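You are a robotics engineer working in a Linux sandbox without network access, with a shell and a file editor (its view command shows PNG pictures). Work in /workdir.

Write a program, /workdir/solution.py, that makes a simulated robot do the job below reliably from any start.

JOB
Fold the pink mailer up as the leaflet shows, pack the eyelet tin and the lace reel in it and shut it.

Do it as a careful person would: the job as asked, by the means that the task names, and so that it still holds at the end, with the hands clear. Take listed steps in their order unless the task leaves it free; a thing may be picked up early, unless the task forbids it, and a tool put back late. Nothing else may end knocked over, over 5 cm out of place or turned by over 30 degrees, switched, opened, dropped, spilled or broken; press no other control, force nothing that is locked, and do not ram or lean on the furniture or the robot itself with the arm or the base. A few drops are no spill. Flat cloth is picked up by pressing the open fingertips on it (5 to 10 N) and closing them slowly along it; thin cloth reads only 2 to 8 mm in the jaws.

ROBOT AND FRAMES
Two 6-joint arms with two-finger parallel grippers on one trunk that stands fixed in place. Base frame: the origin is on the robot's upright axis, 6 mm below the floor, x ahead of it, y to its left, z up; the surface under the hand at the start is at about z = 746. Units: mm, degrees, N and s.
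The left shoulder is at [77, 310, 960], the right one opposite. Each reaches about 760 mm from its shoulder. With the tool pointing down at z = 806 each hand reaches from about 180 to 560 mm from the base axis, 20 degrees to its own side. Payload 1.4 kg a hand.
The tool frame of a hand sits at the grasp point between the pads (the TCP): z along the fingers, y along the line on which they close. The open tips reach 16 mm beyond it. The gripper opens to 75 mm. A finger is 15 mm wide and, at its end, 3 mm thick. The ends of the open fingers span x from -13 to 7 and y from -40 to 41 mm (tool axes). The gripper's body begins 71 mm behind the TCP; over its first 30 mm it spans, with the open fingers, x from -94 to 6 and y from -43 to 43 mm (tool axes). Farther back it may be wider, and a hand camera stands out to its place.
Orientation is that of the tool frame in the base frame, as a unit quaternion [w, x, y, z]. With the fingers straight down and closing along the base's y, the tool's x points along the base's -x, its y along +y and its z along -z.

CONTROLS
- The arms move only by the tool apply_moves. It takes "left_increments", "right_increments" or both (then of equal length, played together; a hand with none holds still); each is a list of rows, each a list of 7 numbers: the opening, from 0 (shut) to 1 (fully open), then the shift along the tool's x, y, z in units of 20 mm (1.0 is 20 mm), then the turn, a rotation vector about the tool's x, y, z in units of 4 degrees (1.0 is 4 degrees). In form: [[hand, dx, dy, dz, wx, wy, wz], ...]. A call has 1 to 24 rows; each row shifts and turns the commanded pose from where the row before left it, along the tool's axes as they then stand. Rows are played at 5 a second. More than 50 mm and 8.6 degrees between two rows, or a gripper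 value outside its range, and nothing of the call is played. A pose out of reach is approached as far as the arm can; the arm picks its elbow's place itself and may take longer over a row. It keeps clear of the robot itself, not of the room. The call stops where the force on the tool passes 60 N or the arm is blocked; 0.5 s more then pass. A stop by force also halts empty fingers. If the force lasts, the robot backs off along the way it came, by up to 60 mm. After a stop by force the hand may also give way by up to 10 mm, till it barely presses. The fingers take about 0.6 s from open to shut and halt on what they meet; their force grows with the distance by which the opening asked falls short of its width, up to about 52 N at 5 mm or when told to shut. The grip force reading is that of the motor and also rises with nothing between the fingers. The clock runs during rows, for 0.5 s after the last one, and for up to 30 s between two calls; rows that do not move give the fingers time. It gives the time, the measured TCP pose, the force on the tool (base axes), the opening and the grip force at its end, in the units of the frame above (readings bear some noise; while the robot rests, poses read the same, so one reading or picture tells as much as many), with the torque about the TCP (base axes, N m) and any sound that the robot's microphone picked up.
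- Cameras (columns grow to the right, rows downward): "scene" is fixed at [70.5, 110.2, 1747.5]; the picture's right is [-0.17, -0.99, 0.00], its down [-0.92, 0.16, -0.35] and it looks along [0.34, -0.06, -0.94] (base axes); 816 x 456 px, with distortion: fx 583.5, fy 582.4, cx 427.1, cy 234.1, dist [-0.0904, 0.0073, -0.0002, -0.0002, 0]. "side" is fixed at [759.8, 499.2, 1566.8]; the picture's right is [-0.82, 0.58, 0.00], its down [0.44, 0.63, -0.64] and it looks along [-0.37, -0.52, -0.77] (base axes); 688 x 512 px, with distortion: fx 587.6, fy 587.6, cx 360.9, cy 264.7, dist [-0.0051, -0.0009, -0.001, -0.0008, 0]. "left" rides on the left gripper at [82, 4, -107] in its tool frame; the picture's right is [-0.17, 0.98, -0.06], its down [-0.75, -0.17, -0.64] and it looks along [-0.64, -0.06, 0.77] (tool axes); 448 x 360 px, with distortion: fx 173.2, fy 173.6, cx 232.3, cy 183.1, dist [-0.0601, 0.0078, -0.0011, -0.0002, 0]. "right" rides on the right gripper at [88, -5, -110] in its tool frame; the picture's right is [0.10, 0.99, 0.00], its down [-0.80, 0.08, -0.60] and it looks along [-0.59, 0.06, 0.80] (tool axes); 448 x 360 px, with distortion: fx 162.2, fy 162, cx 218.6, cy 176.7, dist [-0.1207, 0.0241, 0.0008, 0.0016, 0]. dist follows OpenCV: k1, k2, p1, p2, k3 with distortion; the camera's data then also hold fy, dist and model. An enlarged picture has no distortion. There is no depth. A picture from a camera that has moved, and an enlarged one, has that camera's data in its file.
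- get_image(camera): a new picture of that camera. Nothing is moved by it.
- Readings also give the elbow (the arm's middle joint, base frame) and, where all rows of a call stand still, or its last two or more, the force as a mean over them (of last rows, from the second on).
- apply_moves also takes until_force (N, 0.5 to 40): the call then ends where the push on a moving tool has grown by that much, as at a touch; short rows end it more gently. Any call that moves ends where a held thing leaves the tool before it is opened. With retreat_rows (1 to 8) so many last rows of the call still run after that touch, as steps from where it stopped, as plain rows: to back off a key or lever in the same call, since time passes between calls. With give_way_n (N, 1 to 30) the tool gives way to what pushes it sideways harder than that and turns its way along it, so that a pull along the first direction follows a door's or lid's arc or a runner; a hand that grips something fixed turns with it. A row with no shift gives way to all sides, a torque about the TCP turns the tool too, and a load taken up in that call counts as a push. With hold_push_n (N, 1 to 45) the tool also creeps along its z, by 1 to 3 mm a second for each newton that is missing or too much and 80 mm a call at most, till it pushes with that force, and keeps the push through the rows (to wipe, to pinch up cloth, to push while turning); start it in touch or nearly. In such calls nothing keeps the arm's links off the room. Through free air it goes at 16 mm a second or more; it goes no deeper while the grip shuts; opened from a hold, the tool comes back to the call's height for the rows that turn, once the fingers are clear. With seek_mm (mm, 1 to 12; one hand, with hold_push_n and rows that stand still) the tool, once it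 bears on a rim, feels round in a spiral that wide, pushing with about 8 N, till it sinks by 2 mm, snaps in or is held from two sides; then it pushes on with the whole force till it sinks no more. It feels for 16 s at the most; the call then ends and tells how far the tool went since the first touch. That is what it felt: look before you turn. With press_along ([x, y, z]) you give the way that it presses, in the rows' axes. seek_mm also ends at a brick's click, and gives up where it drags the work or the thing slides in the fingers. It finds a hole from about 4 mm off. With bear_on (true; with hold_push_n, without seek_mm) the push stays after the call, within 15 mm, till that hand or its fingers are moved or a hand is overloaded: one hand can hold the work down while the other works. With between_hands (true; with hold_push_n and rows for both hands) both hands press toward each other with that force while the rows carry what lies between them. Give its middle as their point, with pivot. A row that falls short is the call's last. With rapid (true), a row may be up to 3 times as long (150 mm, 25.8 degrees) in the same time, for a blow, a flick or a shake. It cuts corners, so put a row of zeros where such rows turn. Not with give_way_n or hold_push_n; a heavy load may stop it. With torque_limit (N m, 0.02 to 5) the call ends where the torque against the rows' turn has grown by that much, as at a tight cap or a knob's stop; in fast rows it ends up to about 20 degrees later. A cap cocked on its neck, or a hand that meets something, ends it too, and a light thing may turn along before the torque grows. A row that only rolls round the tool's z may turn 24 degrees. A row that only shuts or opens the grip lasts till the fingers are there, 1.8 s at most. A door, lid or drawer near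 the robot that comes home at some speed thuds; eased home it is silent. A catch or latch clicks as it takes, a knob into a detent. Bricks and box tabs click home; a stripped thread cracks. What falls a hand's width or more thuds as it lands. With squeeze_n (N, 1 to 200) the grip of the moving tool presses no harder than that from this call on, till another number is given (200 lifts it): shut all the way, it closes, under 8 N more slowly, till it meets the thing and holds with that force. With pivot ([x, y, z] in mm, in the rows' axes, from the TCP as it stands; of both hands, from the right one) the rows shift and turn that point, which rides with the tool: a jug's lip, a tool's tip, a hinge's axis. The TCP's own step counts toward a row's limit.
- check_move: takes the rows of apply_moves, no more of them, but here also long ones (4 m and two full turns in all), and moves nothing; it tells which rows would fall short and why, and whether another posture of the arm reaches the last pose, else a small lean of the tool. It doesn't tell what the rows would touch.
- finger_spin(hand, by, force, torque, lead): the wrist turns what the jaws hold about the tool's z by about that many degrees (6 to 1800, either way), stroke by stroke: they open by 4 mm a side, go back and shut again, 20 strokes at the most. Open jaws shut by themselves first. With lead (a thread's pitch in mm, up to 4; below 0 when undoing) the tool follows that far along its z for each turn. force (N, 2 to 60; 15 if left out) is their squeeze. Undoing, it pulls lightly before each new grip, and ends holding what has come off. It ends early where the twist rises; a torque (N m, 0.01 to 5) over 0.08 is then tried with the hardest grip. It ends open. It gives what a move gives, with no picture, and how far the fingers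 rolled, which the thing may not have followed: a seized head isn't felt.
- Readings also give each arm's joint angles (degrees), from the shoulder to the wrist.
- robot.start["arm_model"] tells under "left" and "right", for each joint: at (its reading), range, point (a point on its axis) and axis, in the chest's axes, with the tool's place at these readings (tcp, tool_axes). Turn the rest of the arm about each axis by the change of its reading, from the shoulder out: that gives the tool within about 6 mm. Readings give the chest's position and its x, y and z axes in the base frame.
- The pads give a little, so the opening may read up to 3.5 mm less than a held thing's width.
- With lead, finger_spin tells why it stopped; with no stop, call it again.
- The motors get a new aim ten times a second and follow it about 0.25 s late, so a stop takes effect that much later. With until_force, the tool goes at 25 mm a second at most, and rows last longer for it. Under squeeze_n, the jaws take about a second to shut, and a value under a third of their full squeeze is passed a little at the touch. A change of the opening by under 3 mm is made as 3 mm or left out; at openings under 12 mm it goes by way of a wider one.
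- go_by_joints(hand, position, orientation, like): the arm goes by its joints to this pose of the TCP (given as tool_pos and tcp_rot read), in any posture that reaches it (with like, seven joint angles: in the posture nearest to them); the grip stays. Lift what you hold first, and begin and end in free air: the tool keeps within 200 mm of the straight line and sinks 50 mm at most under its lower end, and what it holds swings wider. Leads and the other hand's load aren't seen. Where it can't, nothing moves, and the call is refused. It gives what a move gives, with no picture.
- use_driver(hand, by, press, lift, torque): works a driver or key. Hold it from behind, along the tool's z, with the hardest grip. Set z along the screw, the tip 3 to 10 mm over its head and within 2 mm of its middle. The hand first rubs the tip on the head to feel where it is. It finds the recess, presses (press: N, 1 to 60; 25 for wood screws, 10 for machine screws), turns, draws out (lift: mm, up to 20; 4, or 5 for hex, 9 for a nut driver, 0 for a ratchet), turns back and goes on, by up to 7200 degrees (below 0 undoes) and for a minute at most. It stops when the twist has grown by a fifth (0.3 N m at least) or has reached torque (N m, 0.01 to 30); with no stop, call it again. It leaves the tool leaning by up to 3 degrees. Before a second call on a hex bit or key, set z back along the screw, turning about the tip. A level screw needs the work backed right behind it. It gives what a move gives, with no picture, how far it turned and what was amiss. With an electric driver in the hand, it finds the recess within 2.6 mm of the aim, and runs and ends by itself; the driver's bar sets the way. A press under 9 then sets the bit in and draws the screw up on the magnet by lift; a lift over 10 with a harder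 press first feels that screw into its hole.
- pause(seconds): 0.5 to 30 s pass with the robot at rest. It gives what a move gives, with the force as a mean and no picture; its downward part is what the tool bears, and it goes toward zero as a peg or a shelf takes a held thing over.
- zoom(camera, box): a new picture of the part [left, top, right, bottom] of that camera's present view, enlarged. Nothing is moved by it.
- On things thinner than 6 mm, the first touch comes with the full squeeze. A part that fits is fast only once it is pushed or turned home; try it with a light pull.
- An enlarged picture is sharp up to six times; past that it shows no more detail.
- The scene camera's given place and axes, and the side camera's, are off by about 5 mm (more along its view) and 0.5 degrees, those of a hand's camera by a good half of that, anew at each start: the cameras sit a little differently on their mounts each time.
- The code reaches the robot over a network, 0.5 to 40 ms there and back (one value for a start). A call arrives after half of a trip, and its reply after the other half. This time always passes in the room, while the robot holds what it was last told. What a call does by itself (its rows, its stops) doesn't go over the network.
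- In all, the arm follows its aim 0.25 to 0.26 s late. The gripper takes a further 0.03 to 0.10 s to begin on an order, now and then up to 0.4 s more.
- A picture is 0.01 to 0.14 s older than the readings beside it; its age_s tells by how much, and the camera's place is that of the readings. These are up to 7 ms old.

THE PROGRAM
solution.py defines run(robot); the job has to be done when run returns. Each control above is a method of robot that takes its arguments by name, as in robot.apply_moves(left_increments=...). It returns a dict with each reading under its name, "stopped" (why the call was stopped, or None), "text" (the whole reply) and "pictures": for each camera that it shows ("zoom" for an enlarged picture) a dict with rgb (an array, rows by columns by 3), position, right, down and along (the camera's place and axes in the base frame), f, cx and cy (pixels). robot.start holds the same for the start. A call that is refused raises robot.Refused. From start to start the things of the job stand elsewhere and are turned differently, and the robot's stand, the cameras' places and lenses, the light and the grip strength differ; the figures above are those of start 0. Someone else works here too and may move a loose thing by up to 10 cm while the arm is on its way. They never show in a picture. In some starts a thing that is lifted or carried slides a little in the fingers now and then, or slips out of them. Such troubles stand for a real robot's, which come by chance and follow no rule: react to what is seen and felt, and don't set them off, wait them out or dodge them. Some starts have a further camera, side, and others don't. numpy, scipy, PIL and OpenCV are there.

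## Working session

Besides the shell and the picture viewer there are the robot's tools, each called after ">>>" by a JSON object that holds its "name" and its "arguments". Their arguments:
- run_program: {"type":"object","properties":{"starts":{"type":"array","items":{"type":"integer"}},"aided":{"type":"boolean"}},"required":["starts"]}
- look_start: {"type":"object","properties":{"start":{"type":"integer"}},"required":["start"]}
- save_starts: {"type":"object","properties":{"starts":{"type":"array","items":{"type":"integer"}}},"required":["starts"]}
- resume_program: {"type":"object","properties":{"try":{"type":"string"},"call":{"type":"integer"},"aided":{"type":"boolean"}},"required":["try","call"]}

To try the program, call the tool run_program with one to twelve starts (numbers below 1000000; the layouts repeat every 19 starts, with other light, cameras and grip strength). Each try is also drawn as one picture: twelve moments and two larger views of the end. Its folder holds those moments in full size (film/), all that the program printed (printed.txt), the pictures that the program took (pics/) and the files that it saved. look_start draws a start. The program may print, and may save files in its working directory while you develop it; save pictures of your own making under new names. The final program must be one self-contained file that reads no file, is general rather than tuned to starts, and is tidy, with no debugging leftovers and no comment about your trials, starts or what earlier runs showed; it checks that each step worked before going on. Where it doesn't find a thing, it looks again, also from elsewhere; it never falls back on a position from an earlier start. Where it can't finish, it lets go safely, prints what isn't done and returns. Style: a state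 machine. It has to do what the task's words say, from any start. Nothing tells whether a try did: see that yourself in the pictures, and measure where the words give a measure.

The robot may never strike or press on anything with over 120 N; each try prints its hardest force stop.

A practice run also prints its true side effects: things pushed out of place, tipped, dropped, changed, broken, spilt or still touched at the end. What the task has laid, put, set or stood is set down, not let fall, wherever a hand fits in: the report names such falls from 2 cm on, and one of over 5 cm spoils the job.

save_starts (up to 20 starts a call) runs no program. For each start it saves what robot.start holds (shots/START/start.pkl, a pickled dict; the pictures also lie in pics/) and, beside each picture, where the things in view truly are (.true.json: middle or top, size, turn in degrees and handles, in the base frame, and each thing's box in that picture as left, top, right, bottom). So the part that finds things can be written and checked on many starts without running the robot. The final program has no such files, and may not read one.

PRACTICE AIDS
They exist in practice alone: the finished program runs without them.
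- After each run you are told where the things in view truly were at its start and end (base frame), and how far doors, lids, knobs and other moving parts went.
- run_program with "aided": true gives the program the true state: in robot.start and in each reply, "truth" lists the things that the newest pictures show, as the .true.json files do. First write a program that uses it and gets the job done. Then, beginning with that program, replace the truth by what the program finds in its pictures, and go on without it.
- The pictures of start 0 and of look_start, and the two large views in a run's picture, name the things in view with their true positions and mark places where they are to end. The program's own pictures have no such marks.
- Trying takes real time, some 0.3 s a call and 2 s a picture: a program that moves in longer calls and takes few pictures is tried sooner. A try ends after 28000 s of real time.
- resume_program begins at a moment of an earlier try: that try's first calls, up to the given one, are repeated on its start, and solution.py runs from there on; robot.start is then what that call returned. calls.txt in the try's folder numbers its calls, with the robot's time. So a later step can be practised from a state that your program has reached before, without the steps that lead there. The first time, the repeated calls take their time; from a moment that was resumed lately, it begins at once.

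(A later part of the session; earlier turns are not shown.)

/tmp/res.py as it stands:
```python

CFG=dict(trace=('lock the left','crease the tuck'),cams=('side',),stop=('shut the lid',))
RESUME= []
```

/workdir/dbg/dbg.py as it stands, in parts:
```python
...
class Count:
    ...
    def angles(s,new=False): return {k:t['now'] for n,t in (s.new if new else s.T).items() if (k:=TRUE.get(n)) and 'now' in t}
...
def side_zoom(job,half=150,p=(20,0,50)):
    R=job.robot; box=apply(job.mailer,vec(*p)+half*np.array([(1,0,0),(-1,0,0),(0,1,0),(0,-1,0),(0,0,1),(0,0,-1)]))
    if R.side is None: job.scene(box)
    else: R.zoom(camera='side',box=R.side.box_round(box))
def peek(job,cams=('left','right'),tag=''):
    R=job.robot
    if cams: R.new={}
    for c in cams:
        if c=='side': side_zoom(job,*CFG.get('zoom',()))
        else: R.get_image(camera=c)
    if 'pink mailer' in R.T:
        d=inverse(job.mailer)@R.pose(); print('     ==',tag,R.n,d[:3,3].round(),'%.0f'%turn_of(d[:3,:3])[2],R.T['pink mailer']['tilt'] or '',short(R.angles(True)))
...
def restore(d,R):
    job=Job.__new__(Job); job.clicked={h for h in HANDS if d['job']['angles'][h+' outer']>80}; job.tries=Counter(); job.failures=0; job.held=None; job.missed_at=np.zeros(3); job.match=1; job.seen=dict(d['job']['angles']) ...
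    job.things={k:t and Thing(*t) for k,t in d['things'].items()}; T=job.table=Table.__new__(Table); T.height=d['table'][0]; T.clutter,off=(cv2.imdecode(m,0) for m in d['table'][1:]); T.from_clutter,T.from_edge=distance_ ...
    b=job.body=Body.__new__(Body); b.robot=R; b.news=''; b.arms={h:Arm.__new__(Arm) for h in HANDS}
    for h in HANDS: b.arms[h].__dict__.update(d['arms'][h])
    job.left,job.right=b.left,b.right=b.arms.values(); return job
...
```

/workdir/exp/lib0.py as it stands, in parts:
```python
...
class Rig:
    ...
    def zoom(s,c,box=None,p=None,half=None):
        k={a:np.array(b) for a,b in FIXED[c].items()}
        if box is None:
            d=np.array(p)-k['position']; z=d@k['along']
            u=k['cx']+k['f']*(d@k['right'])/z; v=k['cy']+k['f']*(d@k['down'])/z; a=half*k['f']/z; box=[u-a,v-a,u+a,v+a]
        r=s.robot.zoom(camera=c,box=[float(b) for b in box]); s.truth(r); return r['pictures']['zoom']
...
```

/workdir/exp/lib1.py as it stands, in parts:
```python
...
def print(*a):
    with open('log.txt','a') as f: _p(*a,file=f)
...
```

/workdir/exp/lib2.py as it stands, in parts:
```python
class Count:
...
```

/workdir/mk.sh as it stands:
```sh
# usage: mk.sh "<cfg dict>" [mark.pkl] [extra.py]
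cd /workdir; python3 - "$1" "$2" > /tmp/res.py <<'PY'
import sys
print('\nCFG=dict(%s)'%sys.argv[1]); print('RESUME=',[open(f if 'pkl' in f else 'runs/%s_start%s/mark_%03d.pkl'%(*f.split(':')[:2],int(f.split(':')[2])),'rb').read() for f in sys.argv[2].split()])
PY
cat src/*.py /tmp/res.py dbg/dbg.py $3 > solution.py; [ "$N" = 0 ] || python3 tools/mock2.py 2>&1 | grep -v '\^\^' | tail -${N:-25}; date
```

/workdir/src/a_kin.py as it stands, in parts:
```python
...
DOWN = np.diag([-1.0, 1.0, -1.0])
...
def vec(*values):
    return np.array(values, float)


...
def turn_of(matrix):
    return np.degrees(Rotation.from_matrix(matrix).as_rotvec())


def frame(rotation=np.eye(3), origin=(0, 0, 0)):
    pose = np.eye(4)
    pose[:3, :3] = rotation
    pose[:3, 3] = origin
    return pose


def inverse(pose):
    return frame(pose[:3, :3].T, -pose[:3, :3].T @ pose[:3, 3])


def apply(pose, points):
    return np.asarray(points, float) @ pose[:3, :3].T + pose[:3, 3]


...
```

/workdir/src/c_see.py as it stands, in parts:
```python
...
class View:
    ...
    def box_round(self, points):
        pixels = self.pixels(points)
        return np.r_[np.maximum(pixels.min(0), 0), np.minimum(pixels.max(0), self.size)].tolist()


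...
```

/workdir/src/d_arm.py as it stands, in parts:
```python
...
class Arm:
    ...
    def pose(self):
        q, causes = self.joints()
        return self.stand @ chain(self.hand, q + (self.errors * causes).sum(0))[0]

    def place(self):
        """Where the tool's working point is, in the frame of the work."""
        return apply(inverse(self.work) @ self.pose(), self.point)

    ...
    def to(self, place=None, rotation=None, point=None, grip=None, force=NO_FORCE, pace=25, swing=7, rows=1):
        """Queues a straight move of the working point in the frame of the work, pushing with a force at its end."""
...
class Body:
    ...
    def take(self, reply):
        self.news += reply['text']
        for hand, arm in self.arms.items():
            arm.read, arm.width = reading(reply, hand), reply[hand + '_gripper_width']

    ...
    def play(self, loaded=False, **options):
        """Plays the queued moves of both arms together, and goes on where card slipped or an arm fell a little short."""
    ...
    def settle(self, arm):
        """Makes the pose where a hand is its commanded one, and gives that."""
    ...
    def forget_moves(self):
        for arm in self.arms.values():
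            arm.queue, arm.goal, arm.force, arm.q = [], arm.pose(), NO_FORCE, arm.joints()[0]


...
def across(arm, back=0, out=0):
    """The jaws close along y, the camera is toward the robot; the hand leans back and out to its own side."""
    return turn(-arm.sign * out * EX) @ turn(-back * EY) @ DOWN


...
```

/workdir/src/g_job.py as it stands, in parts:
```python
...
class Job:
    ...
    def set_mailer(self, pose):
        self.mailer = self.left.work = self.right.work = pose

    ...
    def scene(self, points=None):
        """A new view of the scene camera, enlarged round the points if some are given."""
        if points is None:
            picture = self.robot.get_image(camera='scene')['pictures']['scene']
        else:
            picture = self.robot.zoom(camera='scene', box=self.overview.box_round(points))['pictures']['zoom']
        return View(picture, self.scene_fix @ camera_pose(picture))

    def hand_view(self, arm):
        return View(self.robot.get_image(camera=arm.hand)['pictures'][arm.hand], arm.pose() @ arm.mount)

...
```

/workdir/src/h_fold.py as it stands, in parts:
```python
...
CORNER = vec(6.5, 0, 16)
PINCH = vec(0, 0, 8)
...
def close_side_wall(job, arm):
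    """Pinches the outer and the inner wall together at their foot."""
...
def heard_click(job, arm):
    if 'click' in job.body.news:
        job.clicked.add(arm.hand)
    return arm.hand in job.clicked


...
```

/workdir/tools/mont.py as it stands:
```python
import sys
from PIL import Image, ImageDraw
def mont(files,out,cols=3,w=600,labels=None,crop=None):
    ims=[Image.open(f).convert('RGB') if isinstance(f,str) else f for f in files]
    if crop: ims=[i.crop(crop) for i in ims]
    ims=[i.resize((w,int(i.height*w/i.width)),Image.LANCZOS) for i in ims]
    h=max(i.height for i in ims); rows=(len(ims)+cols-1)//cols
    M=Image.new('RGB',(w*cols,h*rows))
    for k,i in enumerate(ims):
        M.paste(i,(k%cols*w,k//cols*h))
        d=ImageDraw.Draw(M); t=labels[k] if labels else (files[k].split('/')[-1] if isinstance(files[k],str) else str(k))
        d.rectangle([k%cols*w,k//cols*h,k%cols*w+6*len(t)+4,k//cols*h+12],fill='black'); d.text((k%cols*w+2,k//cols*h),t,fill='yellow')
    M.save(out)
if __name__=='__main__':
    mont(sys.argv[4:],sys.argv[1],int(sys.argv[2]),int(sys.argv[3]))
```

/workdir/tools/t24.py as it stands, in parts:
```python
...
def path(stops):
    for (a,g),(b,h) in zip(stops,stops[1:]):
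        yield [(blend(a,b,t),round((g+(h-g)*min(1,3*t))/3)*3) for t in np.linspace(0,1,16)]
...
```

```bash
cd /workdir && grep -n "^fit" runs/151_start291/log.txt | cut -c1-200; sed -n '/lock the left/,$p' runs/151_start291/log.txt | cut -c1-200
```

```text
2:fit left [18.8  1.2  3.4  1.8  2.3 27.1  4.4] [-3.1  0.6 -1.3 -0.3 -0.8 -1.8]
3:fit left [15.3  0.6  2.4  2.7  1.2  1.2] [-2.6 -0.1 -1.  -0.3 -0.5 -0.4]
4:fit left [ 0.5  2.7 30.3  3.4  1.2  0.6  1.   1.  36.1  1.7  1. ] [-0.5 -1.6  2.8 -1.3 -1.4  2.5]
5:fit left [ 0.4  1.9 30.9  3.4  0.9  0.7  0.5  1.1  0.9  0.9] [-0.6 -1.   2.3 -1.1 -1.3  2.3]
6:fit left [0.4 0.9 3.  0.8 1.1 0.7 1.2 0.9 0.6] [-0.5 -0.9  1.8 -0.7 -1.2  2.5]
7:fit right [0.6 0.8 0.1 0.4 0.6 0.5 0.4 0.3 0.3 0.3 0.4] [ 0.  -0.4  0.6 -1.7  0.3 -1.3]
35:fit left [9.9 5.  3.6 0.6 4.3 5.4 5.4 8.7] [-0.9 -0.4  1.2  1.1 -0.7  2.4]
36:fit left [6.  2.1 1.  1.  4.7 5.1 8.8] [-0.5 -0.7 -0.2  1.7 -1.5  2.6]
37:fit left [9.  1.5 0.8 0.8 5.2 4.8] [-0.6 -0.1  0.2  1.1 -0.2  2. ]
42:fit left [58.6 90.2 12.8  2.4 10.  15.8 18.3  1.1  3.5] [-3.1 -0.4  1.9  1.3  1.4 -7.2]
43:fit left [78.9  4.3  6.6  1.9  1.8  8.1  6.3 12.3] [-1.2  2.1  0.6 -0.4 -0.1  1.4]
44:fit left [ 8.7  1.3  1.4  1.2  3.4  7.5 10. ] [-0.4 -1.3  2.9 -0.9 -1.   2.8]
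45:fit left [9.4 1.1 1.2 0.6 2.7 6.6] [-0.2 -0.3  2.7 -0.9 -0.4  2.7]
50:fit left [17.1  7.1  3.1  1.2  1.7  4.2  2.5] [-1.   0.5  1.6 -0.6 -1.5  2.1]
51:fit left [6.6 2.9 0.9 0.8 4.1 1.4] [-0.6 -0.4  0.2  0.9 -1.5  2.5]
62:fit left [ 0.7 18.2  1.3  2.3  2.   2.1  1.2] [-0.8 -1.6  4.4 -2.5 -1.7  2. ]
63:fit left [0.6 0.7 1.8 1.  3.1 1.3] [-0.7 -1.6  2.9 -1.1 -1.3  2.1]
64:fit right [0.2 0.5 2.4 1.2 1.5 1.2 0.6 1.4 1.  1.1 1.2] [-0.3  1.3 -0.1 -2.1  0.5 -1.6]
MARK 444 lock the left inner wall t=781
take_bac r 62,-71,47 off -1,2,1 F 0.0,0.0,0.0 w30 |     ==  446 [ 2. -2.  0.] 0  front=82 back=39 lbe=91 rfe=94 rbe=89
pinch r 62,-75,47 off 0,1,-1 F 0.0,0.0,0.0 w3 |     ==  448 [1. 0. 0.] 1  front=82 back=39 lbe=91 rfe=94 rbe=90
swing_ba r 21,-75,40 off -3,2,1 F -0.8,0.0,-0.6 w3 |     ==  450 [-3. -1.  0.] 3  front=82 back=89 lfe=99 lbe=91 rfe=94 rbe=92
hold_bac r 22,-83,40 off -3,2,-1 F -0.8,0.0,-0.6 w3 |     ==  452 [-4. -0.  0.] 4  front=82 back=90 lfe=99 lbe=91 rfe=94 rbe=77
  see 455 (411,-44,-0) back=89 li=-0 ro=28 TRUE rbe=77 ro=0 POSE [ 1. -3.  0.] 1 tilt 0
stand_ou l -14,110,94 off 0,3,2 F 0.0,0.0,0.0 w74 | r 24,-87,41 off -2,3,-1 F -0.8,0.1,-0.6 w3 |     ==  457 [ 1. -3.  0.] 1  back=87 lfe=99 lo=47 lt=54 rfe=94 rbe=77
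play_aga l -14,29,80 off -5,1,-4 F 0.0,-2.0,-1.9 w62 | r 24,-87,41 off -3,9,0 F -0.8,2.0,-0.6 w3 |     ==  459 [-4. -0.  1.] 4 1 back=86 lfe=99 lbe=91 lo=83 lt=76 li=4 rfe=94 rbe=80
play_aga l -14,26,62 off -4,-1,-2 F 0.0,-1.5,-2.0 w59 | r 24,-87,41 off -3,8,-0 F -0.8,1.5,-0.6 w3 |     ==  461 [-4. -0.  1.] 4 1 front=82 lfe=99 lbe=91 lo=88 lt=87 li=6 rfe=94 rbe=80
play_aga l -14,56,19 off 3,-3,4 F 0.0,0.0,-0.6 w25 | r 24,-87,41 off -2,5,-0 F -0.8,0.0,-0.6 w3 |     ==  463 [-1. -2.  0.] 2  front=82 back=86 lfe=90 lbe=90 lo=89 lt=90 li=64 rfe=94 rbe=78
close_si l -12,74,10 off 6,-4,6 F 0.0,0.0,1.0 w12 | r 21,-87,40 off -4,3,2 F -0.8,0.0,-0.6 w2 |     ==  465 [-0. -4.  0.] -0  front=83 back=89 lfe=89 lbe=89 lo=90 lt=71 li=105 rfe=94 rbe=76
close_si l -12,74,10 off -3,7,-5 F 0.0,0.0,1.0 w9 |     ==  467 [-0.  5.  3.] -0 2 front=82 back=88 lfe=89 lbe=89 lo=90 lt=72 li=109 rfe=94 rbe=74
  TEXT 468 ['heard: click']
draw_tab l -12,74,10 off -10,5,-9 F 0.0,0.0,-16.0 w9 |     ==  469 [-4.  2.  1.] -0 1 front=82 back=87 lfe=89 lbe=89 lo=90 lt=80 li=100 rfe=94 rbe=75
lock_sid l 18,230,130 off 0,5,1 F 0.0,0.0,0.0 w73 |     ==  471 [-6. -0.  1.] 3 1 front=88 back=87 lbe=89 lt=80 li=99 rfe=94 rbe=77
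  see 476 (404,-45,1) back=87 lo=89 lt=85 li=114
MARK 476 press the left tab home t=827
  see 483 (400,-44,2) back=88 ro=22 TRUE rbe=76 ro=0
  see 494 (400,-45,2) back=89
MARK 494 raise the right outer wall t=862
  see 511 (399,-38,3) rbe=92 ro=50 rt=69 ri=-2
MARK 511 lock the right inner wall t=901
  see 528 (400,-34,2) back=90 rbe=100 ro=91 rt=86 ri=92 TRUE rbe=89
MARK 528 press the right tab home t=943
  TEXT 532 ['heard: click']
  see 539 (398,-34,2) back=90 TRUE rbe=89
MARK 539 pack the eyelet tin t=963
  choose pack_grasp right h8 l35 w43 a0 m=10 0s
  thing 542  tin 0.71 [ 642. -219.] 8 err [-6. -3.]
  see 553 (398,-33,2)  TRUE rbe=89
  thing 553  tin 0.71 [ 642. -219.] 8 err [ 237. -158.]
MARK 553 pack the lace reel t=991
  choose pack_grasp left h9 l35 w52 a0 m=10 0s
  thing 556 reel 0.87 [536. 376.] 6
  see 567 (399,-33,2)  TRUE rbe=89
MARK 567 fold the left wing t=1020
  see 587 (399,-31,1) lw=98 rfe=102 TRUE rfe=89 rbe=89
MARK 587 fold the right wing t=1065
  see 607 (393,-32,1) rw=97 TRUE rfe=89 rbe=89
MARK 607 crease the tuck flap t=1110
press_on l -12,80,83 off 1,2,-2 F 0.0,0.0,0.0 w54 |     ==  609 [ 1. -1.  0.] 1  front=90 back=90 lfe=89 lbe=89 lw=99 lo=90 lt=86 li=93 rw=95
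press_on l -13,73,77 off 2,2,-1 F 0.0,0.0,0.0 w54 |     ==  611 [ 1. -1.  0.] 1  front=90 back=90 lfe=89 lbe=89 lw=99 lo=90 lt=86 li=93 rw=95 rt=88
press_on l -14,73,69 off 1,3,-1 F 0.0,0.0,0.0 w54 |     ==  613 [ 1. -1.  0.] 1  front=90 back=90 lfe=89 lbe=89 lw=99 lo=90 lt=86 li=93 rw=95 rt=88
check l -13,72,62 off 2,4,-4 F 0.0,0.0,-1.0 w54 |     ==  615 [ 1. -1.  0.] 1  front=90 back=90 lfe=89 lbe=89 lw=99 lo=90 lt=86 li=93 rw=95 rt=88
check l -12,74,61 off -4,6,-9 F 0.0,-1.0,-17.0 w54 |     ==  617 [ 1. -1.  0.] 1  front=90 back=90 lfe=89 lbe=89 lw=99 lo=90 lt=86 li=93 rw=95 rt=88
take_lid r 53,-25,191 off -0,-1,4 F 0.0,0.0,0.0 w60 |     ==  619 [ 1. -1.  0.] 1  front=90 back=90 lfe=89 lbe=89 lw=99 lo=90 lt=86 li=93 rw=95 rt=88
pinch r 53,-25,191 off 0,-1,1 F 0.0,0.0,0.0 w3 |     ==  621 [ 1. -1.  0.] 1  front=90 back=90 lfe=89 lbe=89 lw=99 lo=90 lt=86 li=93 rw=95 rt=88
crease_f l -12,74,61 off -7,7,-11 F -0.6,0.0,-17.0 w54 | r 29,-25,162 off 0,2,3 F 1.2,-0.0,0.0 w3 |     ==  623 [ 2. -0.  1.] 2 1 front=90 back=88 lid=-5 flap=86 lfe=89 lbe=89 lw=99 lo=90 lt=86 li=93 
crease_f l -12,74,61 off -5,7,-10 F 0.0,0.0,-17.0 w54 | r -16,-125,212 off -1,3,5 F 0.0,0.0,0.0 w45 |     ==  626 [ 2. -0.  1.] 2 1 front=90 back=89 flap=50 lfe=89 lbe=89 lw=99 lo=90 lt=86 li=93 rw=95
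  see 631 (394,-31,3) flap=52 TRUE rfe=89 rbe=89
  choose best_spot (390,-30,-5) m=10 0s
MARK 631 shift the mailer t=1150
  choose shift_mailer ('left', None) m=10 0s
  see 640 (385,-25,-5)  TRUE lfe=89 rbe=89 POSE [ 1. -3.  0.] 0 tilt 0
MARK 640 shut the lid t=1170
```

```bash
cd /workdir && grep -n zoom runs/150_start302/calls.txt | tail -18 | tr '\n' ';'; ls x | tr '\n' ' '; cat x/t389.py; ls runs/150_start302; sed -n '/def shift_mailer/,/^def set_aside/p' src/i_room.py | head -80; grep -n "^fit\|^W" runs/151_start302/log.txt; grep "  see" runs/151_start302/log.txt | cut -c1-140
```

```text
250:250 512.1 s zoom;267:267 559.0 s zoom;283:283 601.2 s zoom;291:291 627.3 s zoom;298:298 642.4 s zoom;310:310 674.8 s zoom;318:318 700.6 s zoom;325:325 714.4 s zoom;330:330 726.9 s zoom;338:338 752.5 s zoom;345:345 766.7 s zoom;359:359 805.7 s zoom;367:367 830.8 s zoom;374:374 845.1 s zoom;387:387 880.2 s zoom;395:395 908.9 s zoom;402:402 926.6 s zoom;415:415 959.6 s zoom;body.py chest.py ear1.py edge.py endpeek.py f1.py f2.py gap.py hs.py l1.py land.py lidx.py noprep.py peek240.py reach.py rel.py slide.py t389.py t389b.py win.py 
class Mute:
    def __init__(s,R): s.R=R; s.trace=()
    def apply_moves(s,**k): return dict(s.R.start,text='',stopped=None)
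_lead=lead
def lead(job,*a):
    R=job.robot
    if job.body.robot is not R:
        job.body.robot=R; R.trace=('side','left'); print('start',job.left.place(),job.right.place(),job.right.lag()); peek(job,('side','left','right','scene'))
        job.scene(apply(job.mailer,vec(0,50,60)+100*np.array([(1,0,0),(-1,0,0),(0,1,0),(0,-1,0)])))
    _lead(job,*a)
def run(robot):
    global JOB
    R=Count(robot); T0=dict(R.T)
    job=restore(pickle.loads(RESUME[0]),R); JOB=job; R.T.update(T0); job.failures=0
    job.body.robot=Mute(R)
    _perform(job,'shut the lid',tuck_flap,['lid','flap'])
calls.txt
film.png
printed.txt
solution.py
def shift_mailer(job, spot):
    def margin(handle, floor):
        return Rehearsal(job, lambda dry: slide_mailer(dry, spot, *handle)).arm_margin(AMPLE, floor)

    handle, _ = choose(handles(job), lambda handle: (handle[1] or 0) / 15, margin)
    slide_mailer(job, spot, *handle)


# ---------------------------------------------------------------- moving and packing the things

GRASP = vec(0, 0, 10)
PACK_LEAN = 35
Grasp = namedtuple('Grasp', 'hand heading lean width askew lengthwise')


def shoulder_bearing(hand, place):
    return np.degrees(np.arctan2(place[1] - 300 * SIGN[hand], place[0] - 60))


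def grasps(job, name, leans):
    """The ways to take a thing that are within reach. The jaws may be a little askew to the tin."""
    thing = job.things[name]
    for hand, lean, off in itertools.product(HANDS, leans, range(-180, 180, 10)):
        heading, askew, width = (thing.yaw + off + 180) % 360 - 180, 0, 49
        lengthwise = 'tin' in name and abs(cos(off)) < 0.7
        if 'tin' in name:
            askew, width = abs((off + 45) % 90 - 45), 60 if lengthwise else 42
        grasp, arm = Grasp(hand, heading, lean, width * thing.scale, askew, lengthwise), job.body.arms[hand]
        rotation = turn(heading * EZ) @ across(arm, lean)
        if askew <= (0 if lengthwise else 20) and abs(heading - shoulder_bearing(hand, thing.place)) < 100:
            if arm.joints_at(frame(rotation, thing.place + 10 * EZ - rotation @ GRASP))[1] > -8:
                yield grasp


def awkwardness(grasp, place):
    return (abs(grasp.heading - shoulder_bearing(grasp.hand, place)) / 40 + grasp.askew / 5 + abs(grasp.lean - 30) / 10
            + 4 * grasp.lengthwise - SIGN[grasp.hand] * place[1] / 100)


def over(arm, place, heading, lean, height, **how):
    """Queues bringing the jaws to a thing's place on the table, or so much higher."""
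    arm.work = np.eye(4)
    low = 1.5 + (CORNER - GRASP) @ vec(abs(sin(lean)), 0, cos(lean))
    arm.to(place + (low + height) * EZ, turn(heading * EZ) @ across(arm, lean), GRASP, **how)


def carry_low(job, name, grasp, place, heading):
    """Queues carrying a thing close over the table."""
    arm, start = job.body.arms[grasp.hand], job.things[name].place
    way = np.linspace(start, place, 30)
    gaps = [np.linalg.norm(way - thing.place, axis=1) - 35 for other, thing in job.loose_things().items() if other != name]
    height = np.interp(np.min([job.table.gaps(way), *gaps]), (-30, -10, 35, 36), (48, 30, 30, 14))
    for share in np.linspace(0, 1, 5):
        over(arm, start + share * (place - start), grasp.heading + share * (heading - grasp.heading), grasp.lean, height, pace=20)


def fetch_margin(job, name, grasp, place, heading, floor):
    def act(dry):
        arm = dry.arms[grasp.hand]
        for height in (60, 0):
            over(arm, job.things[name].place, grasp.heading, grasp.lean, height, grip=74, pace=40, swing=12)
        carry_low(dry, name, grasp, place, heading)

    fingers = job.things[name].place + np.outer((-42, 42), turn(grasp.heading * EZ) @ EY)
    return Rehearsal(job, act, avoid=raised_card(job)).arm_margin(job.table.gaps(fingers).min() + 8, floor)


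def pick_up(job, name, grasp):
    """Looks at the thing once more from over it, and takes it. If it is gone, the hand goes back the way it came.

    Glare can hide a thing from the hand's camera: where the scene camera finds it again at the same place, that counts."""
    body, arm, thing = job.body, job.body.arms[grasp.hand], job.things[name]
    park(body, job.other(arm))
    over(arm, thing.place, grasp.heading, grasp.lean, 60, grip=74, pace=40)
    arm.to()
    body.play(squeeze_n=200)
    near = find_thing(job.hand_view(arm), job.table, name, thing.place, 90)
    sharp, found_again = near.match > GOOD_MATCH, np.linalg.norm(thing.place - job.missed_at) < 8
    if near.match > FAINT_MATCH and np.linalg.norm(near.place - thing.place) < 15 or found_again and not sharp:
        thing = job.things[name] = near if sharp else thing
2:fit left [0.5 0.3 0.4 0.3 0.9 0.5 0.8 1.6 0.2 0.3 0.6] [ 0.8 -0.1  0.4 -3.7  2.5  0.1]
3:fit right [0.9 1.  0.7 0.6 4.3 0.8 0.8 0.6 3.2 0.6 0.7] [-0.8  1.8 -0.5  5.3  1.3 -0.1]
4:W [ 5.2 -6.7  0.7] [395.6  76.6 742.7] -5
16:fit left [0.2 0.4 0.2 0.5 0.9 0.9 0.3 0.8 1.9 0.6 0.3] [ 1.  -0.   0.3 -3.7  2.4  0.3]
17:fit right [1.6 1.4 0.7 1.9 0.4 1.  0.9 1.1 2.4 1.1 0.9] [-0.8  0.2  0.5  5.2  1.2 -0.1]
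  see 58 (395,77,-5) 
  see 76 (396,75,-5) lbe=109 rbe=2
  see 84 (369,-48,-0) lbe=95
  see 139 (369,-48,-0) 
  see 157 (370,-48,0) rbe=102
  see 168 (369,-50,-1) back=23 rbe=94
  see 180 (368,-51,-1) back=37 flap=12
  see 191 (385,-50,-0) base=-2 front=48 back=36
  see 202 (383,-55,-2) back=40 TRUE lbe=86
  see 213 (384,-55,-2) 
  see 221 (428,-50,5) 
  see 240 (434,-53,6) front=80
  see 260 (436,-52,6) front=80 rfe=103
  see 278 (435,-55,6) front=80 lfe=103
  see 295 (434,-57,5) lo=48 lt=61 li=-5
  see 306 (427,-56,9) back=87 TRUE rbe=78 POSE [2. 1. 3.] -0 tilt 4
  see 329 (421,-54,6) back=79 lo=89 lt=73 li=122 TRUE rbe=82
  see 336 (421,-50,6) back=89 TRUE lw=-1 rbe=74
  see 347 (418,-50,7) front=88 back=89 rbe=84
  see 364 (416,-49,7) rbe=98 ro=55 rt=19 ri=38 TRUE lfe=90
  see 382 (416,-46,7) back=89 ro=91 rt=87 ri=22 TRUE lfe=89 rfe=90
  see 393 (416,-46,7) back=90 TRUE rfe=90 rbe=89
  see 407 (416,-46,7)  TRUE rfe=90 rbe=89
  see 421 (416,-45,7)  TRUE rfe=90 rbe=89
  see 440 (418,-45,7) lw=111 TRUE lbe=89 lw=98 rfe=90 rbe=89
  see 460 (419,-46,8) rw=102 TRUE lbe=89 lw=98 rfe=90 rbe=89
  see 469 (392,-9,-0) lw=119 TRUE lw=98 rbe=89
  see 493 (389,-5,1) flap=54 TRUE lw=98 rbe=89
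```

```bash
cd /workdir && cat src/d_arm.py
```

```text
# ---------------------------------------------------------------- moving the arms

TIP = vec(0, 0, 16)
NO_FORCE = vec(0, 0, 0)
STIFFNESS = vec(80, 80, 80, 10, 10, 10)
FRICTION = vec(0.23, 0.23, 0.23, 0.42, 0.45, 0.38)
DROOP = vec(0, 0.015, 0.015, 0, 0, 0)
LINK_MASSES = (1.4, 0.9, 0.46, 0.4, 0.7)
CHEST_ROOM = 22


class Trouble(Exception):
    """A step can't go on as planned."""


def reading(reply, hand):
    w, x, y, z = reply[hand + '_tcp_rot']
    return frame(Rotation.from_quat([x, y, z, w]).as_matrix(), reply[hand + '_tool_pos'])


def blend(first, last, share, point=TIP):
    """A pose between two others, with the given point of the tool on a straight line."""
    rotation = first[:3, :3] @ turn(share * turn_of(first[:3, :3].T @ last[:3, :3]))
    return frame(rotation, (1 - share) * apply(first, point) + share * apply(last, point) - rotation @ point)


def rows_between(first, last, millimetres, degrees):
    step = inverse(first) @ last
    return int(np.ceil(max(np.linalg.norm(step[:3, 3]) / millimetres, np.linalg.norm(turn_of(step[:3, :3])) / degrees)))


def joint_torques(places, axes, point, force):
    return (np.cross(point - places, force) * axes).sum(1) / 1000


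def weight_torques(hand, q):
    pose, places, axes = chain(hand, q)
    middles = [*(places[1:4] + places[2:5]) / 2, places[4], apply(pose, (-44, 0, -90))]
    return sum(joint_torques(places, axes, middle, -9.81 * mass * EZ) * (np.arange(6) <= link)
               for link, (middle, mass) in enumerate(zip(middles, LINK_MASSES), 1))


def error_causes(hand, q, lag=np.zeros(6)):
    """What parts the true joint angles from their readings: offset, sag, play under weight, play when driven."""
    weight = weight_torques(hand, q)
    return np.array([np.ones(6), weight, np.tanh(weight / 0.05), np.tanh(lag / 0.1)])


class Arm:
    """One arm, its calibration and the moves that are queued for it."""

    def __init__(self, hand, start):
        self.hand, self.sign = hand, SIGN[hand]
        self.errors, self.stand = np.zeros((4, 6)), np.eye(4)
        self.read = self.commanded = self.aim = self.goal = reading(start, hand)
        self.mount = inverse(self.read) @ camera_pose(start['pictures'][hand])
        self.width = self.grip = min(start[hand + '_gripper_width'], 75)
        self.q, self.lead = joints_for(hand, self.read)[0], np.zeros(6)
        self.work, self.point, self.force = np.eye(4), TIP, NO_FORCE
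        self.queue = []

    def joints(self):
        """The joint readings and the causes of their errors."""
        q = joints_for(self.hand, self.read)[0]
        return q, error_causes(self.hand, q, joints_for(self.hand, self.commanded)[0] - q)

    def pose(self):
        q, causes = self.joints()
        return self.stand @ chain(self.hand, q + (self.errors * causes).sum(0))[0]

    def place(self):
        """Where the tool's working point is, in the frame of the work."""
        return apply(inverse(self.work) @ self.pose(), self.point)

    def lag(self):
        return apply(inverse(self.work) @ self.goal, self.point) - self.place()

    def joints_at(self, pose):
        """Joint angles for a pose, and how far they and their readings stay inside their limits."""
        q, room = joints_for(self.hand, inverse(self.stand) @ pose)
        return q, min(room, *(q - self.errors[0] - JOINT_LOW), *(JOINT_HIGH - q + self.errors[0]))

    def holds(self, least, most):
        return least < self.width < most

    def balls(self, q):
        middles, radii = arm_balls(self.hand, q)
        return apply(self.stand, middles), radii

    def joints_near(self, pose):
        """Joint angles for a pose; at the end of its reach the hand leans a little toward the shoulder."""
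        tip = apply(pose, self.point)
        axis = unit(np.cross(tip - (60, 300 * self.sign, 0), EZ))
        for lean in np.arange(0, 12, 0.5):
            q, room = self.joints_at(about(tip, lean * axis) @ pose)
            if room > 0:
                return q
        raise Trouble(f'the {self.hand} arm does not reach')

    def to(self, place=None, rotation=None, point=None, grip=None, force=NO_FORCE, pace=25, swing=7, rows=1):
        """Queues a straight move of the working point in the frame of the work, pushing with a force at its end."""
        self.point = self.point if point is None else vec(*point)
        self.grip = self.grip if grip is None else grip
        now = inverse(self.work) @ self.goal
        place = apply(now, self.point) if place is None else vec(*place)
        rotation = now[:3, :3] if rotation is None else rotation
        first, last = self.goal, self.work @ frame(rotation, place - rotation @ self.point)
        before, after = self.force, self.work[:3, :3] @ vec(*force)
        count = max(rows, rows_between(first, last, pace, swing))
        for share in np.arange(1, count + 1) / count:
            self.add(blend(first, last, share, self.point), before + share * (after - before), pace >= 40 and share < 1)

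    def by(self, shift, **how):
        self.to(apply(inverse(self.work) @ self.goal, self.point) + shift, **how)

    def read_joints(self, q):
        """What the joints read where they truly have these angles, and the torques of the arm's weight."""
        causes = error_causes(self.hand, q)
        return q - (self.errors * causes).sum(0), causes[1]

    def yielding(self, q, point, force):
        """How far the soft joints give way when a point of the tool pushes with a force."""
        pose, places, axes = chain(self.hand, q)
        return np.degrees(joint_torques(places, axes, apply(pose, point), force) / STIFFNESS)

    def add(self, goal, force, on_the_way):
        """Queues the command under which the arm comes to a pose and pushes there. A mere way may bend round the chest."""
        q, weight = self.read_joints(self.joints_near(goal))
        friction = FRICTION + 0.055 * abs(weight)
        self.lead = np.clip(self.lead + 8 * (q - self.q), -friction, friction)
        for share in (1, 0.8, 0.6, 0.3, 0):
            aim = q + self.lead + self.yielding(q, self.point, force * (share, share, 1)) - DROOP * weight
            aim = np.clip(aim, JOINT_LOW + 0.5, JOINT_HIGH - 0.5)
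            if chest_gap(arm_balls(self.hand, aim, self.grip)) > CHEST_ROOM:
                self.goal, self.force, self.q = goal, force, q
                self.queue.append((chain(self.hand, aim)[0], self.grip, q))
                return
        if not on_the_way:
            raise Trouble(f'the {self.hand} hand would come too near the chest')
        self.add(frame(origin=(4, 0, 4)) @ goal, force, True)

    def row(self, aim, grip):
        step = inverse(self.commanded) @ aim
        self.commanded = aim
        return [float(np.clip(grip / 75, 0, 1)), *step[:3, 3] / 20, *turn_of(step[:3, :3]) / 4]


class Body:
    """Both arms and the calls that move them."""

    def __init__(self, robot):
        self.robot = robot
        self.arms = {hand: Arm(hand, robot.start) for hand in HANDS}
        self.left, self.right = self.arms.values()
        self.news = ''

    def take(self, reply):
        self.news += reply['text']
        for hand, arm in self.arms.items():
            arm.read, arm.width = reading(reply, hand), reply[hand + '_gripper_width']

    def pause(self, seconds):
        self.take(self.robot.pause(seconds=seconds))

    def check_apart(self):
        paths = [[arm.balls(2 * q - arm.read_joints(q)[0]) for *_, q in arm.queue or [(arm.q,)]] for arm in self.arms.values()]
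        for row in range(max(map(len, paths))):
            if arm_gap(*(path[min(row, len(path) - 1)] for path in paths)) < -4:
                raise Trouble('the arms would meet')

    def play(self, loaded=False, **options):
        """Plays the queued moves of both arms together, and goes on where card slipped or an arm fell a little short."""
        self.check_apart()
        shortfall = 0
        while self.left.queue or self.right.queue:
            moving = [arm for arm in self.arms.values() if arm.queue]
            rows, steps = {arm.hand: [] for arm in moving}, []
            for step in range(max(len(arm.queue) for arm in moving)):
                targets = [(arm, arm.commanded, *arm.queue[min(step, len(arm.queue) - 1)][:2]) for arm in moving]
                count = max(1, *(rows_between(first, last, 45, 8.4) for _, first, last, _ in targets))
                if len(steps) + count > 24:
                    break
                steps += [step] * count
                for arm, first, last, grip in targets:
                    rows[arm.hand] += [arm.row(blend(first, last, (k + 1) / count), grip) for k in range(count)]
            reply = self.robot.apply_moves(**{hand + '_increments': rows[hand] for hand in rows}, **options)
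            self.take(reply)
            short = re.search(r'out of reach.*short by ([\d.]+) mm', reply['text'])
            stop = re.search(r'row (\d+)', reply['stopped'] or short and short[0] or '')
            played = steps[min(int(stop[1]), len(steps)) - 1 if stop else -1] + 1
            for arm in moving:
                arm.aim, arm.queue = arm.queue[:played][-1][0], arm.queue[played:]
            if reply['stopped'] or short:
                options = {}
                for arm in self.arms.values():
                    arm.commanded = arm.read if reply['stopped'] else self.settle(arm)
                    arm.queue = arm.queue or [(arm.aim, arm.grip, arm.q)]
                if reply['stopped'] and (loaded or 'left the tool' not in reply['stopped']):
                    raise Trouble(reply['stopped'])
                shortfall += float(short[1]) + 3 if short else 0
                if shortfall > 40:
                    raise Trouble('an arm falls short of its aim')

    def settle(self, arm):
        """Makes the pose where a hand is its commanded one, and gives that."""
        pose = arm.read
        x, y, z, w = Rotation.from_matrix(pose[:3, :3]).as_quat()
        try:
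            self.take(self.robot.go_by_joints(hand=arm.hand, position=pose[:3, 3].tolist(), orientation=[w, x, y, z]))
        except self.robot.Refused:
            return arm.aim
        return pose

    def forget_moves(self):
        for arm in self.arms.values():
            arm.queue, arm.goal, arm.force, arm.q = [], arm.pose(), NO_FORCE, arm.joints()[0]


def sin(degrees):
    return np.sin(np.radians(degrees))


def cos(degrees):
    return np.cos(np.radians(degrees))


def across(arm, back=0, out=0):
    """The jaws close along y, the camera is toward the robot; the hand leans back and out to its own side."""
    return turn(-arm.sign * out * EX) @ turn(-back * EY) @ DOWN


def along(arm, out=0, back=0):
    """The jaws close along x, the camera is on the outside; the hand leans out to its own side and back."""
    return turn(-back * EY) @ turn(-arm.sign * out * EX) @ turn(-arm.sign * 90 * EZ) @ DOWN
```

```bash
cd /workdir && for r in 298,311 345,360 374,388 402,416; do sed -n ${r}p runs/150_start302/calls.txt | awk '{printf "%s:%.1f%s ", $1, $2-p, ($4=="apply_moves"?"":$4); p=$2}'; echo; done; sed -n 304,330p runs/151_start302/calls.txt | awk '{printf "%s:%.1f%s ", $1, $2-p, ($4=="apply_moves"?"":$4); p=$2}'
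```

```text
298:642.4zoom 299:0.0get_image 300:7.3 301:2.2 302:1.3 303:3.1 304:2.8 305:2.1 306:2.2 307:2.1 308:5.3 309:4.0 310:0.0zoom 311:0.1get_image 
345:766.7zoom 346:0.0get_image 347:5.5 348:2.7 349:1.4 350:3.5 351:4.3 352:0.8 353:2.8 354:2.8 355:3.9 356:5.4 357:1.7 358:4.1 359:0.1zoom 360:0.0get_image 
374:845.1zoom 375:0.0get_image 376:6.1 377:2.6 378:1.3 379:3.0 380:3.3 381:1.1 382:2.8 383:3.7 384:5.2 385:2.0 386:3.9 387:0.1zoom 388:0.0get_image 
402:926.6zoom 403:0.0get_image 404:6.2 405:2.6 406:1.3 407:3.2 408:0.7 409:2.8 410:2.8 411:4.3 412:3.1 413:3.4 414:2.5 415:0.1zoom 416:0.0get_image 
304:613.1zoom 305:0.0zoom 306:0.1get_image 307:6.0 308:0.1zoom 309:2.4 310:0.0zoom 311:1.4 312:0.0zoom 313:3.0 314:0.0zoom 315:2.8 316:0.1zoom 317:2.1 318:0.1zoom 319:2.1 320:0.1zoom 321:2.1 322:0.0zoom 323:5.5 324:0.1zoom 325:4.0 326:0.0zoom 327:0.0zoom 328:0.1get_image 329:0.0get_image 330:9.5 
```

```bash
cd /workdir && cat > x/t302.py <<'E'
def run(robot):
    global JOB
    R=Count(robot); T0=dict(R.T)
    job=restore(pickle.loads(RESUME[0]),R); JOB=job; R.T.update(T0); job.failures=2; b=job.body
    b.take(dict(robot.start,text=''))
    peek(job,('side','left','right','scene')); job.set_mailer(frame(R.pose()[:3,:3],(*R.pose()[:2,3],job.mailer[2,3])))
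    b.forget_moves()
    for a in b.arms.values():
        a.point=CORNER if a.hand=='left' else PINCH; a.grip=0; P=inverse(job.mailer)@a.pose(); print(a.hand,a.place(),a.width,turn_of(P[:3,:3]@DOWN),robot.start[a.hand+'_contact_force'])
    print({k:round(v,1) for k,v in R.angles().items()},R.T['pink mailer'])
    side_zoom(job,70,(0,70,30)); job.scene(apply(job.mailer,vec(0,60,30)+80*np.array([(1,0,0),(-1,0,0),(0,1,0),(0,-1,0)])))
    v=job.hand_view(job.right); R.zoom(camera='right',box=v.box_round(apply(job.mailer,vec(0,70,30)+65*np.array([(1,0,0),(-1,0,0),(0,0,1),(0,0,-1)]))))
E
N=0 sh mk.sh "" "151:302:295" x/t302.py
```

```text
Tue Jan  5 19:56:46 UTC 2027
```

>>> {"name": "resume_program", "arguments": {"try": "150_start302", "call": 355, "aided": true}}

```text
start 302: the program ran to its end; ended at 795 s after 8 calls; force stops 0; side effects: mailer right back ear is still touched; mailer left side is still touched; mailer left inner is still touched; mailer front is still touched; picture: runs/152_start302/film.png
truly, at the start (base frame, mm): pink mailer middle [390.0, 85.0, 742.0], turned -95.0 degrees; eyelet tin middle [589.0, 230.0, 749.0], turned 172.0 degrees; pink mailer inside top [394.0, 85.0, 743.0], turned -95.0 degrees; lace reel middle [491.0, -199.0, 750.0], turned -46.0 degrees; pink mailer right front ear middle [304.0, -4.0, 742.0], turned to -0.0 degrees (shut 90.0, open 0.0); pink mailer left front ear middle [321.0, 188.0, 742.0], turned to -0.0 degrees (shut 90.0, open 0.0); pink mailer left wall top middle [403.0, 227.0, 742.0], turned to -0.0 degrees (shut 90.0, open 0.0); pink mailer left outer wall middle [400.0, 194.0, 742.0], turned to -0.0 degrees (shut 90.0, open 0.0); pink mailer right wall top middle [378.0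, -57.0, 742.0], turned to -0.0 degrees (shut 90.0, open 0.0); pink mailer right inner wall middle [375.0, -90.0, 742.0], turned to -0.0 degrees (shut 90.0, open 0.0); pink mailer left inner wall middle [406.0, 260.0, 742.0], turned to -0.0 degrees (shut 90.0, open 0.0); pink mailer right outer wall middle [381.0, -24.0, 742.0], turned to -0.0 degrees (shut 90.0, open 0.0); pink mailer front wall middle [312.0, 92.0, 742.0], turned to 0.0 degrees (shut 90.0, open 0.0); book page middle [374.0, 368.0, 754.0], turned -81.0 degrees; pink mailer left back ear middle [477.0, 174.0, 742.0], turned to 0.0 degrees (shut 90.0, open 0.0); pink mailer right back ear middle [460.0, -18.0, 742.0], turned to 0.0 degrees (shut 90.0, open 0.0)
truly, at the end (base frame, mm): pink mailer middle [422.0, -40.0, 743.0], turned -93.0 degrees; eyelet tin middle [589.0, 230.0, 749.0], turned 172.0 degrees; pink mailer inside top [426.0, -40.0, 745.0], turned -93.0 degrees; lace reel middle [515.0, -286.0, 750.0], turned -75.0 degrees; pink mailer left outer wall middle [426.0, 38.0, 773.0], turned to 90.3 degrees (shut 90.0, open 0.0); pink mailer left inner wall middle [426.0, 32.0, 776.0], turned to 118.0 degrees (shut 90.0, open 0.0); pink mailer right back ear middle [449.0, -123.0, 775.0], turned to 72.3 degrees (shut 90.0, open 0.0); pink mailer left front ear middle [391.0, 37.0, 775.0], turned to 89.9 degrees (shut 90.0, open 0.0); pink mailer left wall top middle [426.0, 36.0, 805.0], turned to 61.6 degrees (shut 90.0, open 0.0); pink mailer left back ear middle [456.0, 34.0, 773.0], turned to 89.9 degrees (shut 90.0, open 0.0); pink mailer right outer wall middle [416.0, -149.0, 745.0], turned to 0.4 degrees (shut 90.0, open 0.0); pink mailer right front ear middle [383.0, -108.0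, 777.0], turned to 101.8 degrees (shut 90.0, open 0.0); pink mailer right wall top middle [414.0, -183.0, 746.0], turned to 0.9 degrees (shut 90.0, open 0.0); pink mailer right lid wing middle [476.0, -131.0, 852.0], turned to 0.4 degrees (shut 90.0, open 0.0); pink mailer front wall middle [366.0, -37.0, 772.0], turned to 77.3 degrees (shut 90.0, open 0.0); pink mailer back wall middle [474.0, -42.0, 774.0], turned to 84.1 degrees (shut 90.0, open 0.0)
truly, parts that move: pink mailer right front ear turns from 90 (shut) to 0 (open) degrees: -0 at the start, -0.1 to 172 on the way, 101.8 at the end; pink mailer left front ear turns from 90 (shut) to 0 (open) degrees: -0 at the start, -0.2 to 172 on the way, 89.9 at the end; pink mailer left wall top turns from 90 (shut) to 0 (open) degrees: -0 at the start, -0 to 91.1 on the way, 61.6 at the end; pink mailer left outer wall turns from 90 (shut) to 0 (open) degrees: -0 at the start, -0 to 93.1 on the way, 90.3 at the end; pink mailer right wall top turns from 90 (shut) to 0 (open) degrees: -0 at the start, -0 to 1.6 on the way, 0.9 at the end; pink mailer right inner wall turns from 90 (shut) to 0 (open) degrees: -0 at the start, -0 to 1.3 on the way, 1 at the end; pink mailer left inner wall turns from 90 (shut) to 0 (open) degrees: -0 at the start, -0 to 119.4 on the way, 118 at the end; pink mailer right outer wall turns from 90 (shut) to 0 (open) degrees: -0 at the start, -0 to 5.6 on the way, 0.4 at the end
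```

```bash
cd /workdir && cp v/solution_150.py solution.py; cat runs/152_start302/log.txt | cut -c1-700; ls runs/152_start302/pics/*.png; python3 - <<'E'
import sys,glob; sys.path.insert(0,'tools')
from mont import *
F=sorted(glob.glob('runs/152_start302/pics/*zoom.png'))
mont([Image.open(f).convert('RGB') for f in F],'v/m.png',2,640,[f[-12:] for f in F])
E
```

```text
     ==  299 [-6.  9.  1.] -8 1 front=77 back=84 lfe=90 lbe=90 lo=90 lt=62 li=118 rfe=102 rbe=72
left [-7.4 83.2  0.1] 10.5 [  2.8 -49.4   3.7] [-1.9, 1.8, 25.7]
right [ 21.8 -81.   39.5] 2.3 [  8.3 -52.2  17.1] [3.2, -1.2, 0.4]
{'right front ear': 101.8, 'left front ear': 89.9, 'left top': 61.6, 'left outer': 90.3, 'right top': 0.9, 'right inner': 1.3, 'left inner': 118.1, 'right outer': 0.4, 'front': 77.3, 'left back ear': 89.9, 'right back ear': 72.3, 'left wing': 0.1, 'back': 84.1, 'lid': 0.2, 'right wing': 0.4, 'flap': 0.0} {'name': 'pink mailer', 'centre': [422.0, -40.0, 743.0], 'size': [156.0, 98.0, 3.0], 'yaw': -93.0, 'tilt': 1, 'foot_top_z': [740.0, 746.0]}
runs/152_start302/pics/406_zoom.png
runs/152_start302/pics/407_left.png
runs/152_start302/pics/408_right.png
runs/152_start302/pics/409_scene.png
runs/152_start302/pics/410_zoom.png
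runs/152_start302/pics/411_zoom.png
runs/152_start302/pics/412_right.png
runs/152_start302/pics/413_zoom.png
```

View /workdir/v/m.png

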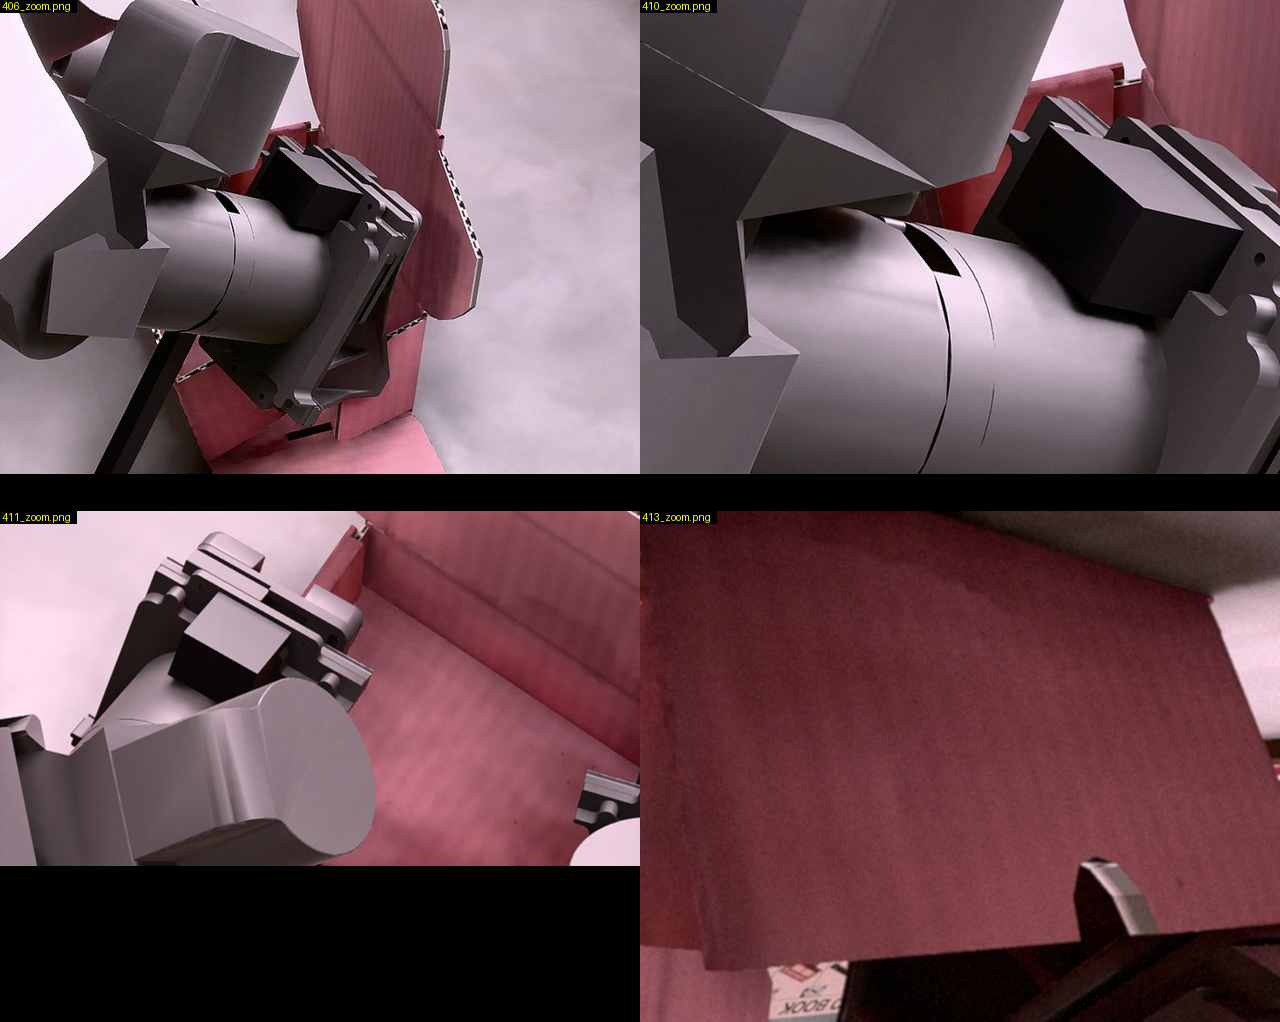

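```bash
cd /workdir; cat > x/t302.py <<'E'
PALM = vec(7, 0, -71)
def push_tab_in(job, arm):
    s, rotation = arm.sign, across(arm, 53, 1)
    arm.to((-12, 74 * s, 16), grip=13, rows=3)
    arm.to((31, 74 * s, 24), rotation, pace=6, swing=4)
    job.body.play(squeeze_n=200)
    arm.to(grip=0, rows=5)
    arm.to((31, 74 * s, 14), pace=3)
    job.body.play(squeeze_n=5)
    for f in (12,20,28):
        arm.to(point=PALM, force=(2, 0, -f), rows=5)
        job.body.play()
        print('tip',apply(inverse(arm.work)@arm.pose(),CORNER))
        if heard_click(job,arm): break
    arm.to(arm.place(), rows=3)
def run(robot):
    global JOB
    R=Count(robot); T0=dict(R.T)
    job=restore(pickle.loads(RESUME[0]),R); JOB=job; R.T.update(T0); job.failures=2; b=job.body
    b.take(dict(robot.start,text=''))
    def locate(): peek(job,('side',)); job.set_mailer(frame(R.pose()[:3,:3],(*R.pose()[:2,3],job.mailer[2,3])))
    locate()
    for a in b.arms.values():
        a.aim=a.read; a.commanded=b.settle(a); a.point=CORNER if a.hand=='left' else PINCH; a.grip=0
    b.forget_moves(); R.trace=('side',); arm=job.left
    arm.to((-12,74,20),across(arm,25,2),CORNER,14,pace=6,swing=4); b.play(squeeze_n=200); locate()
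    close_side_wall(job,arm)
    push_tab_in(job,arm); b.play()
E
N=0 sh mk.sh "" "151:302:295" x/t302.py
```

```text
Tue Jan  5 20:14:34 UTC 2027
```

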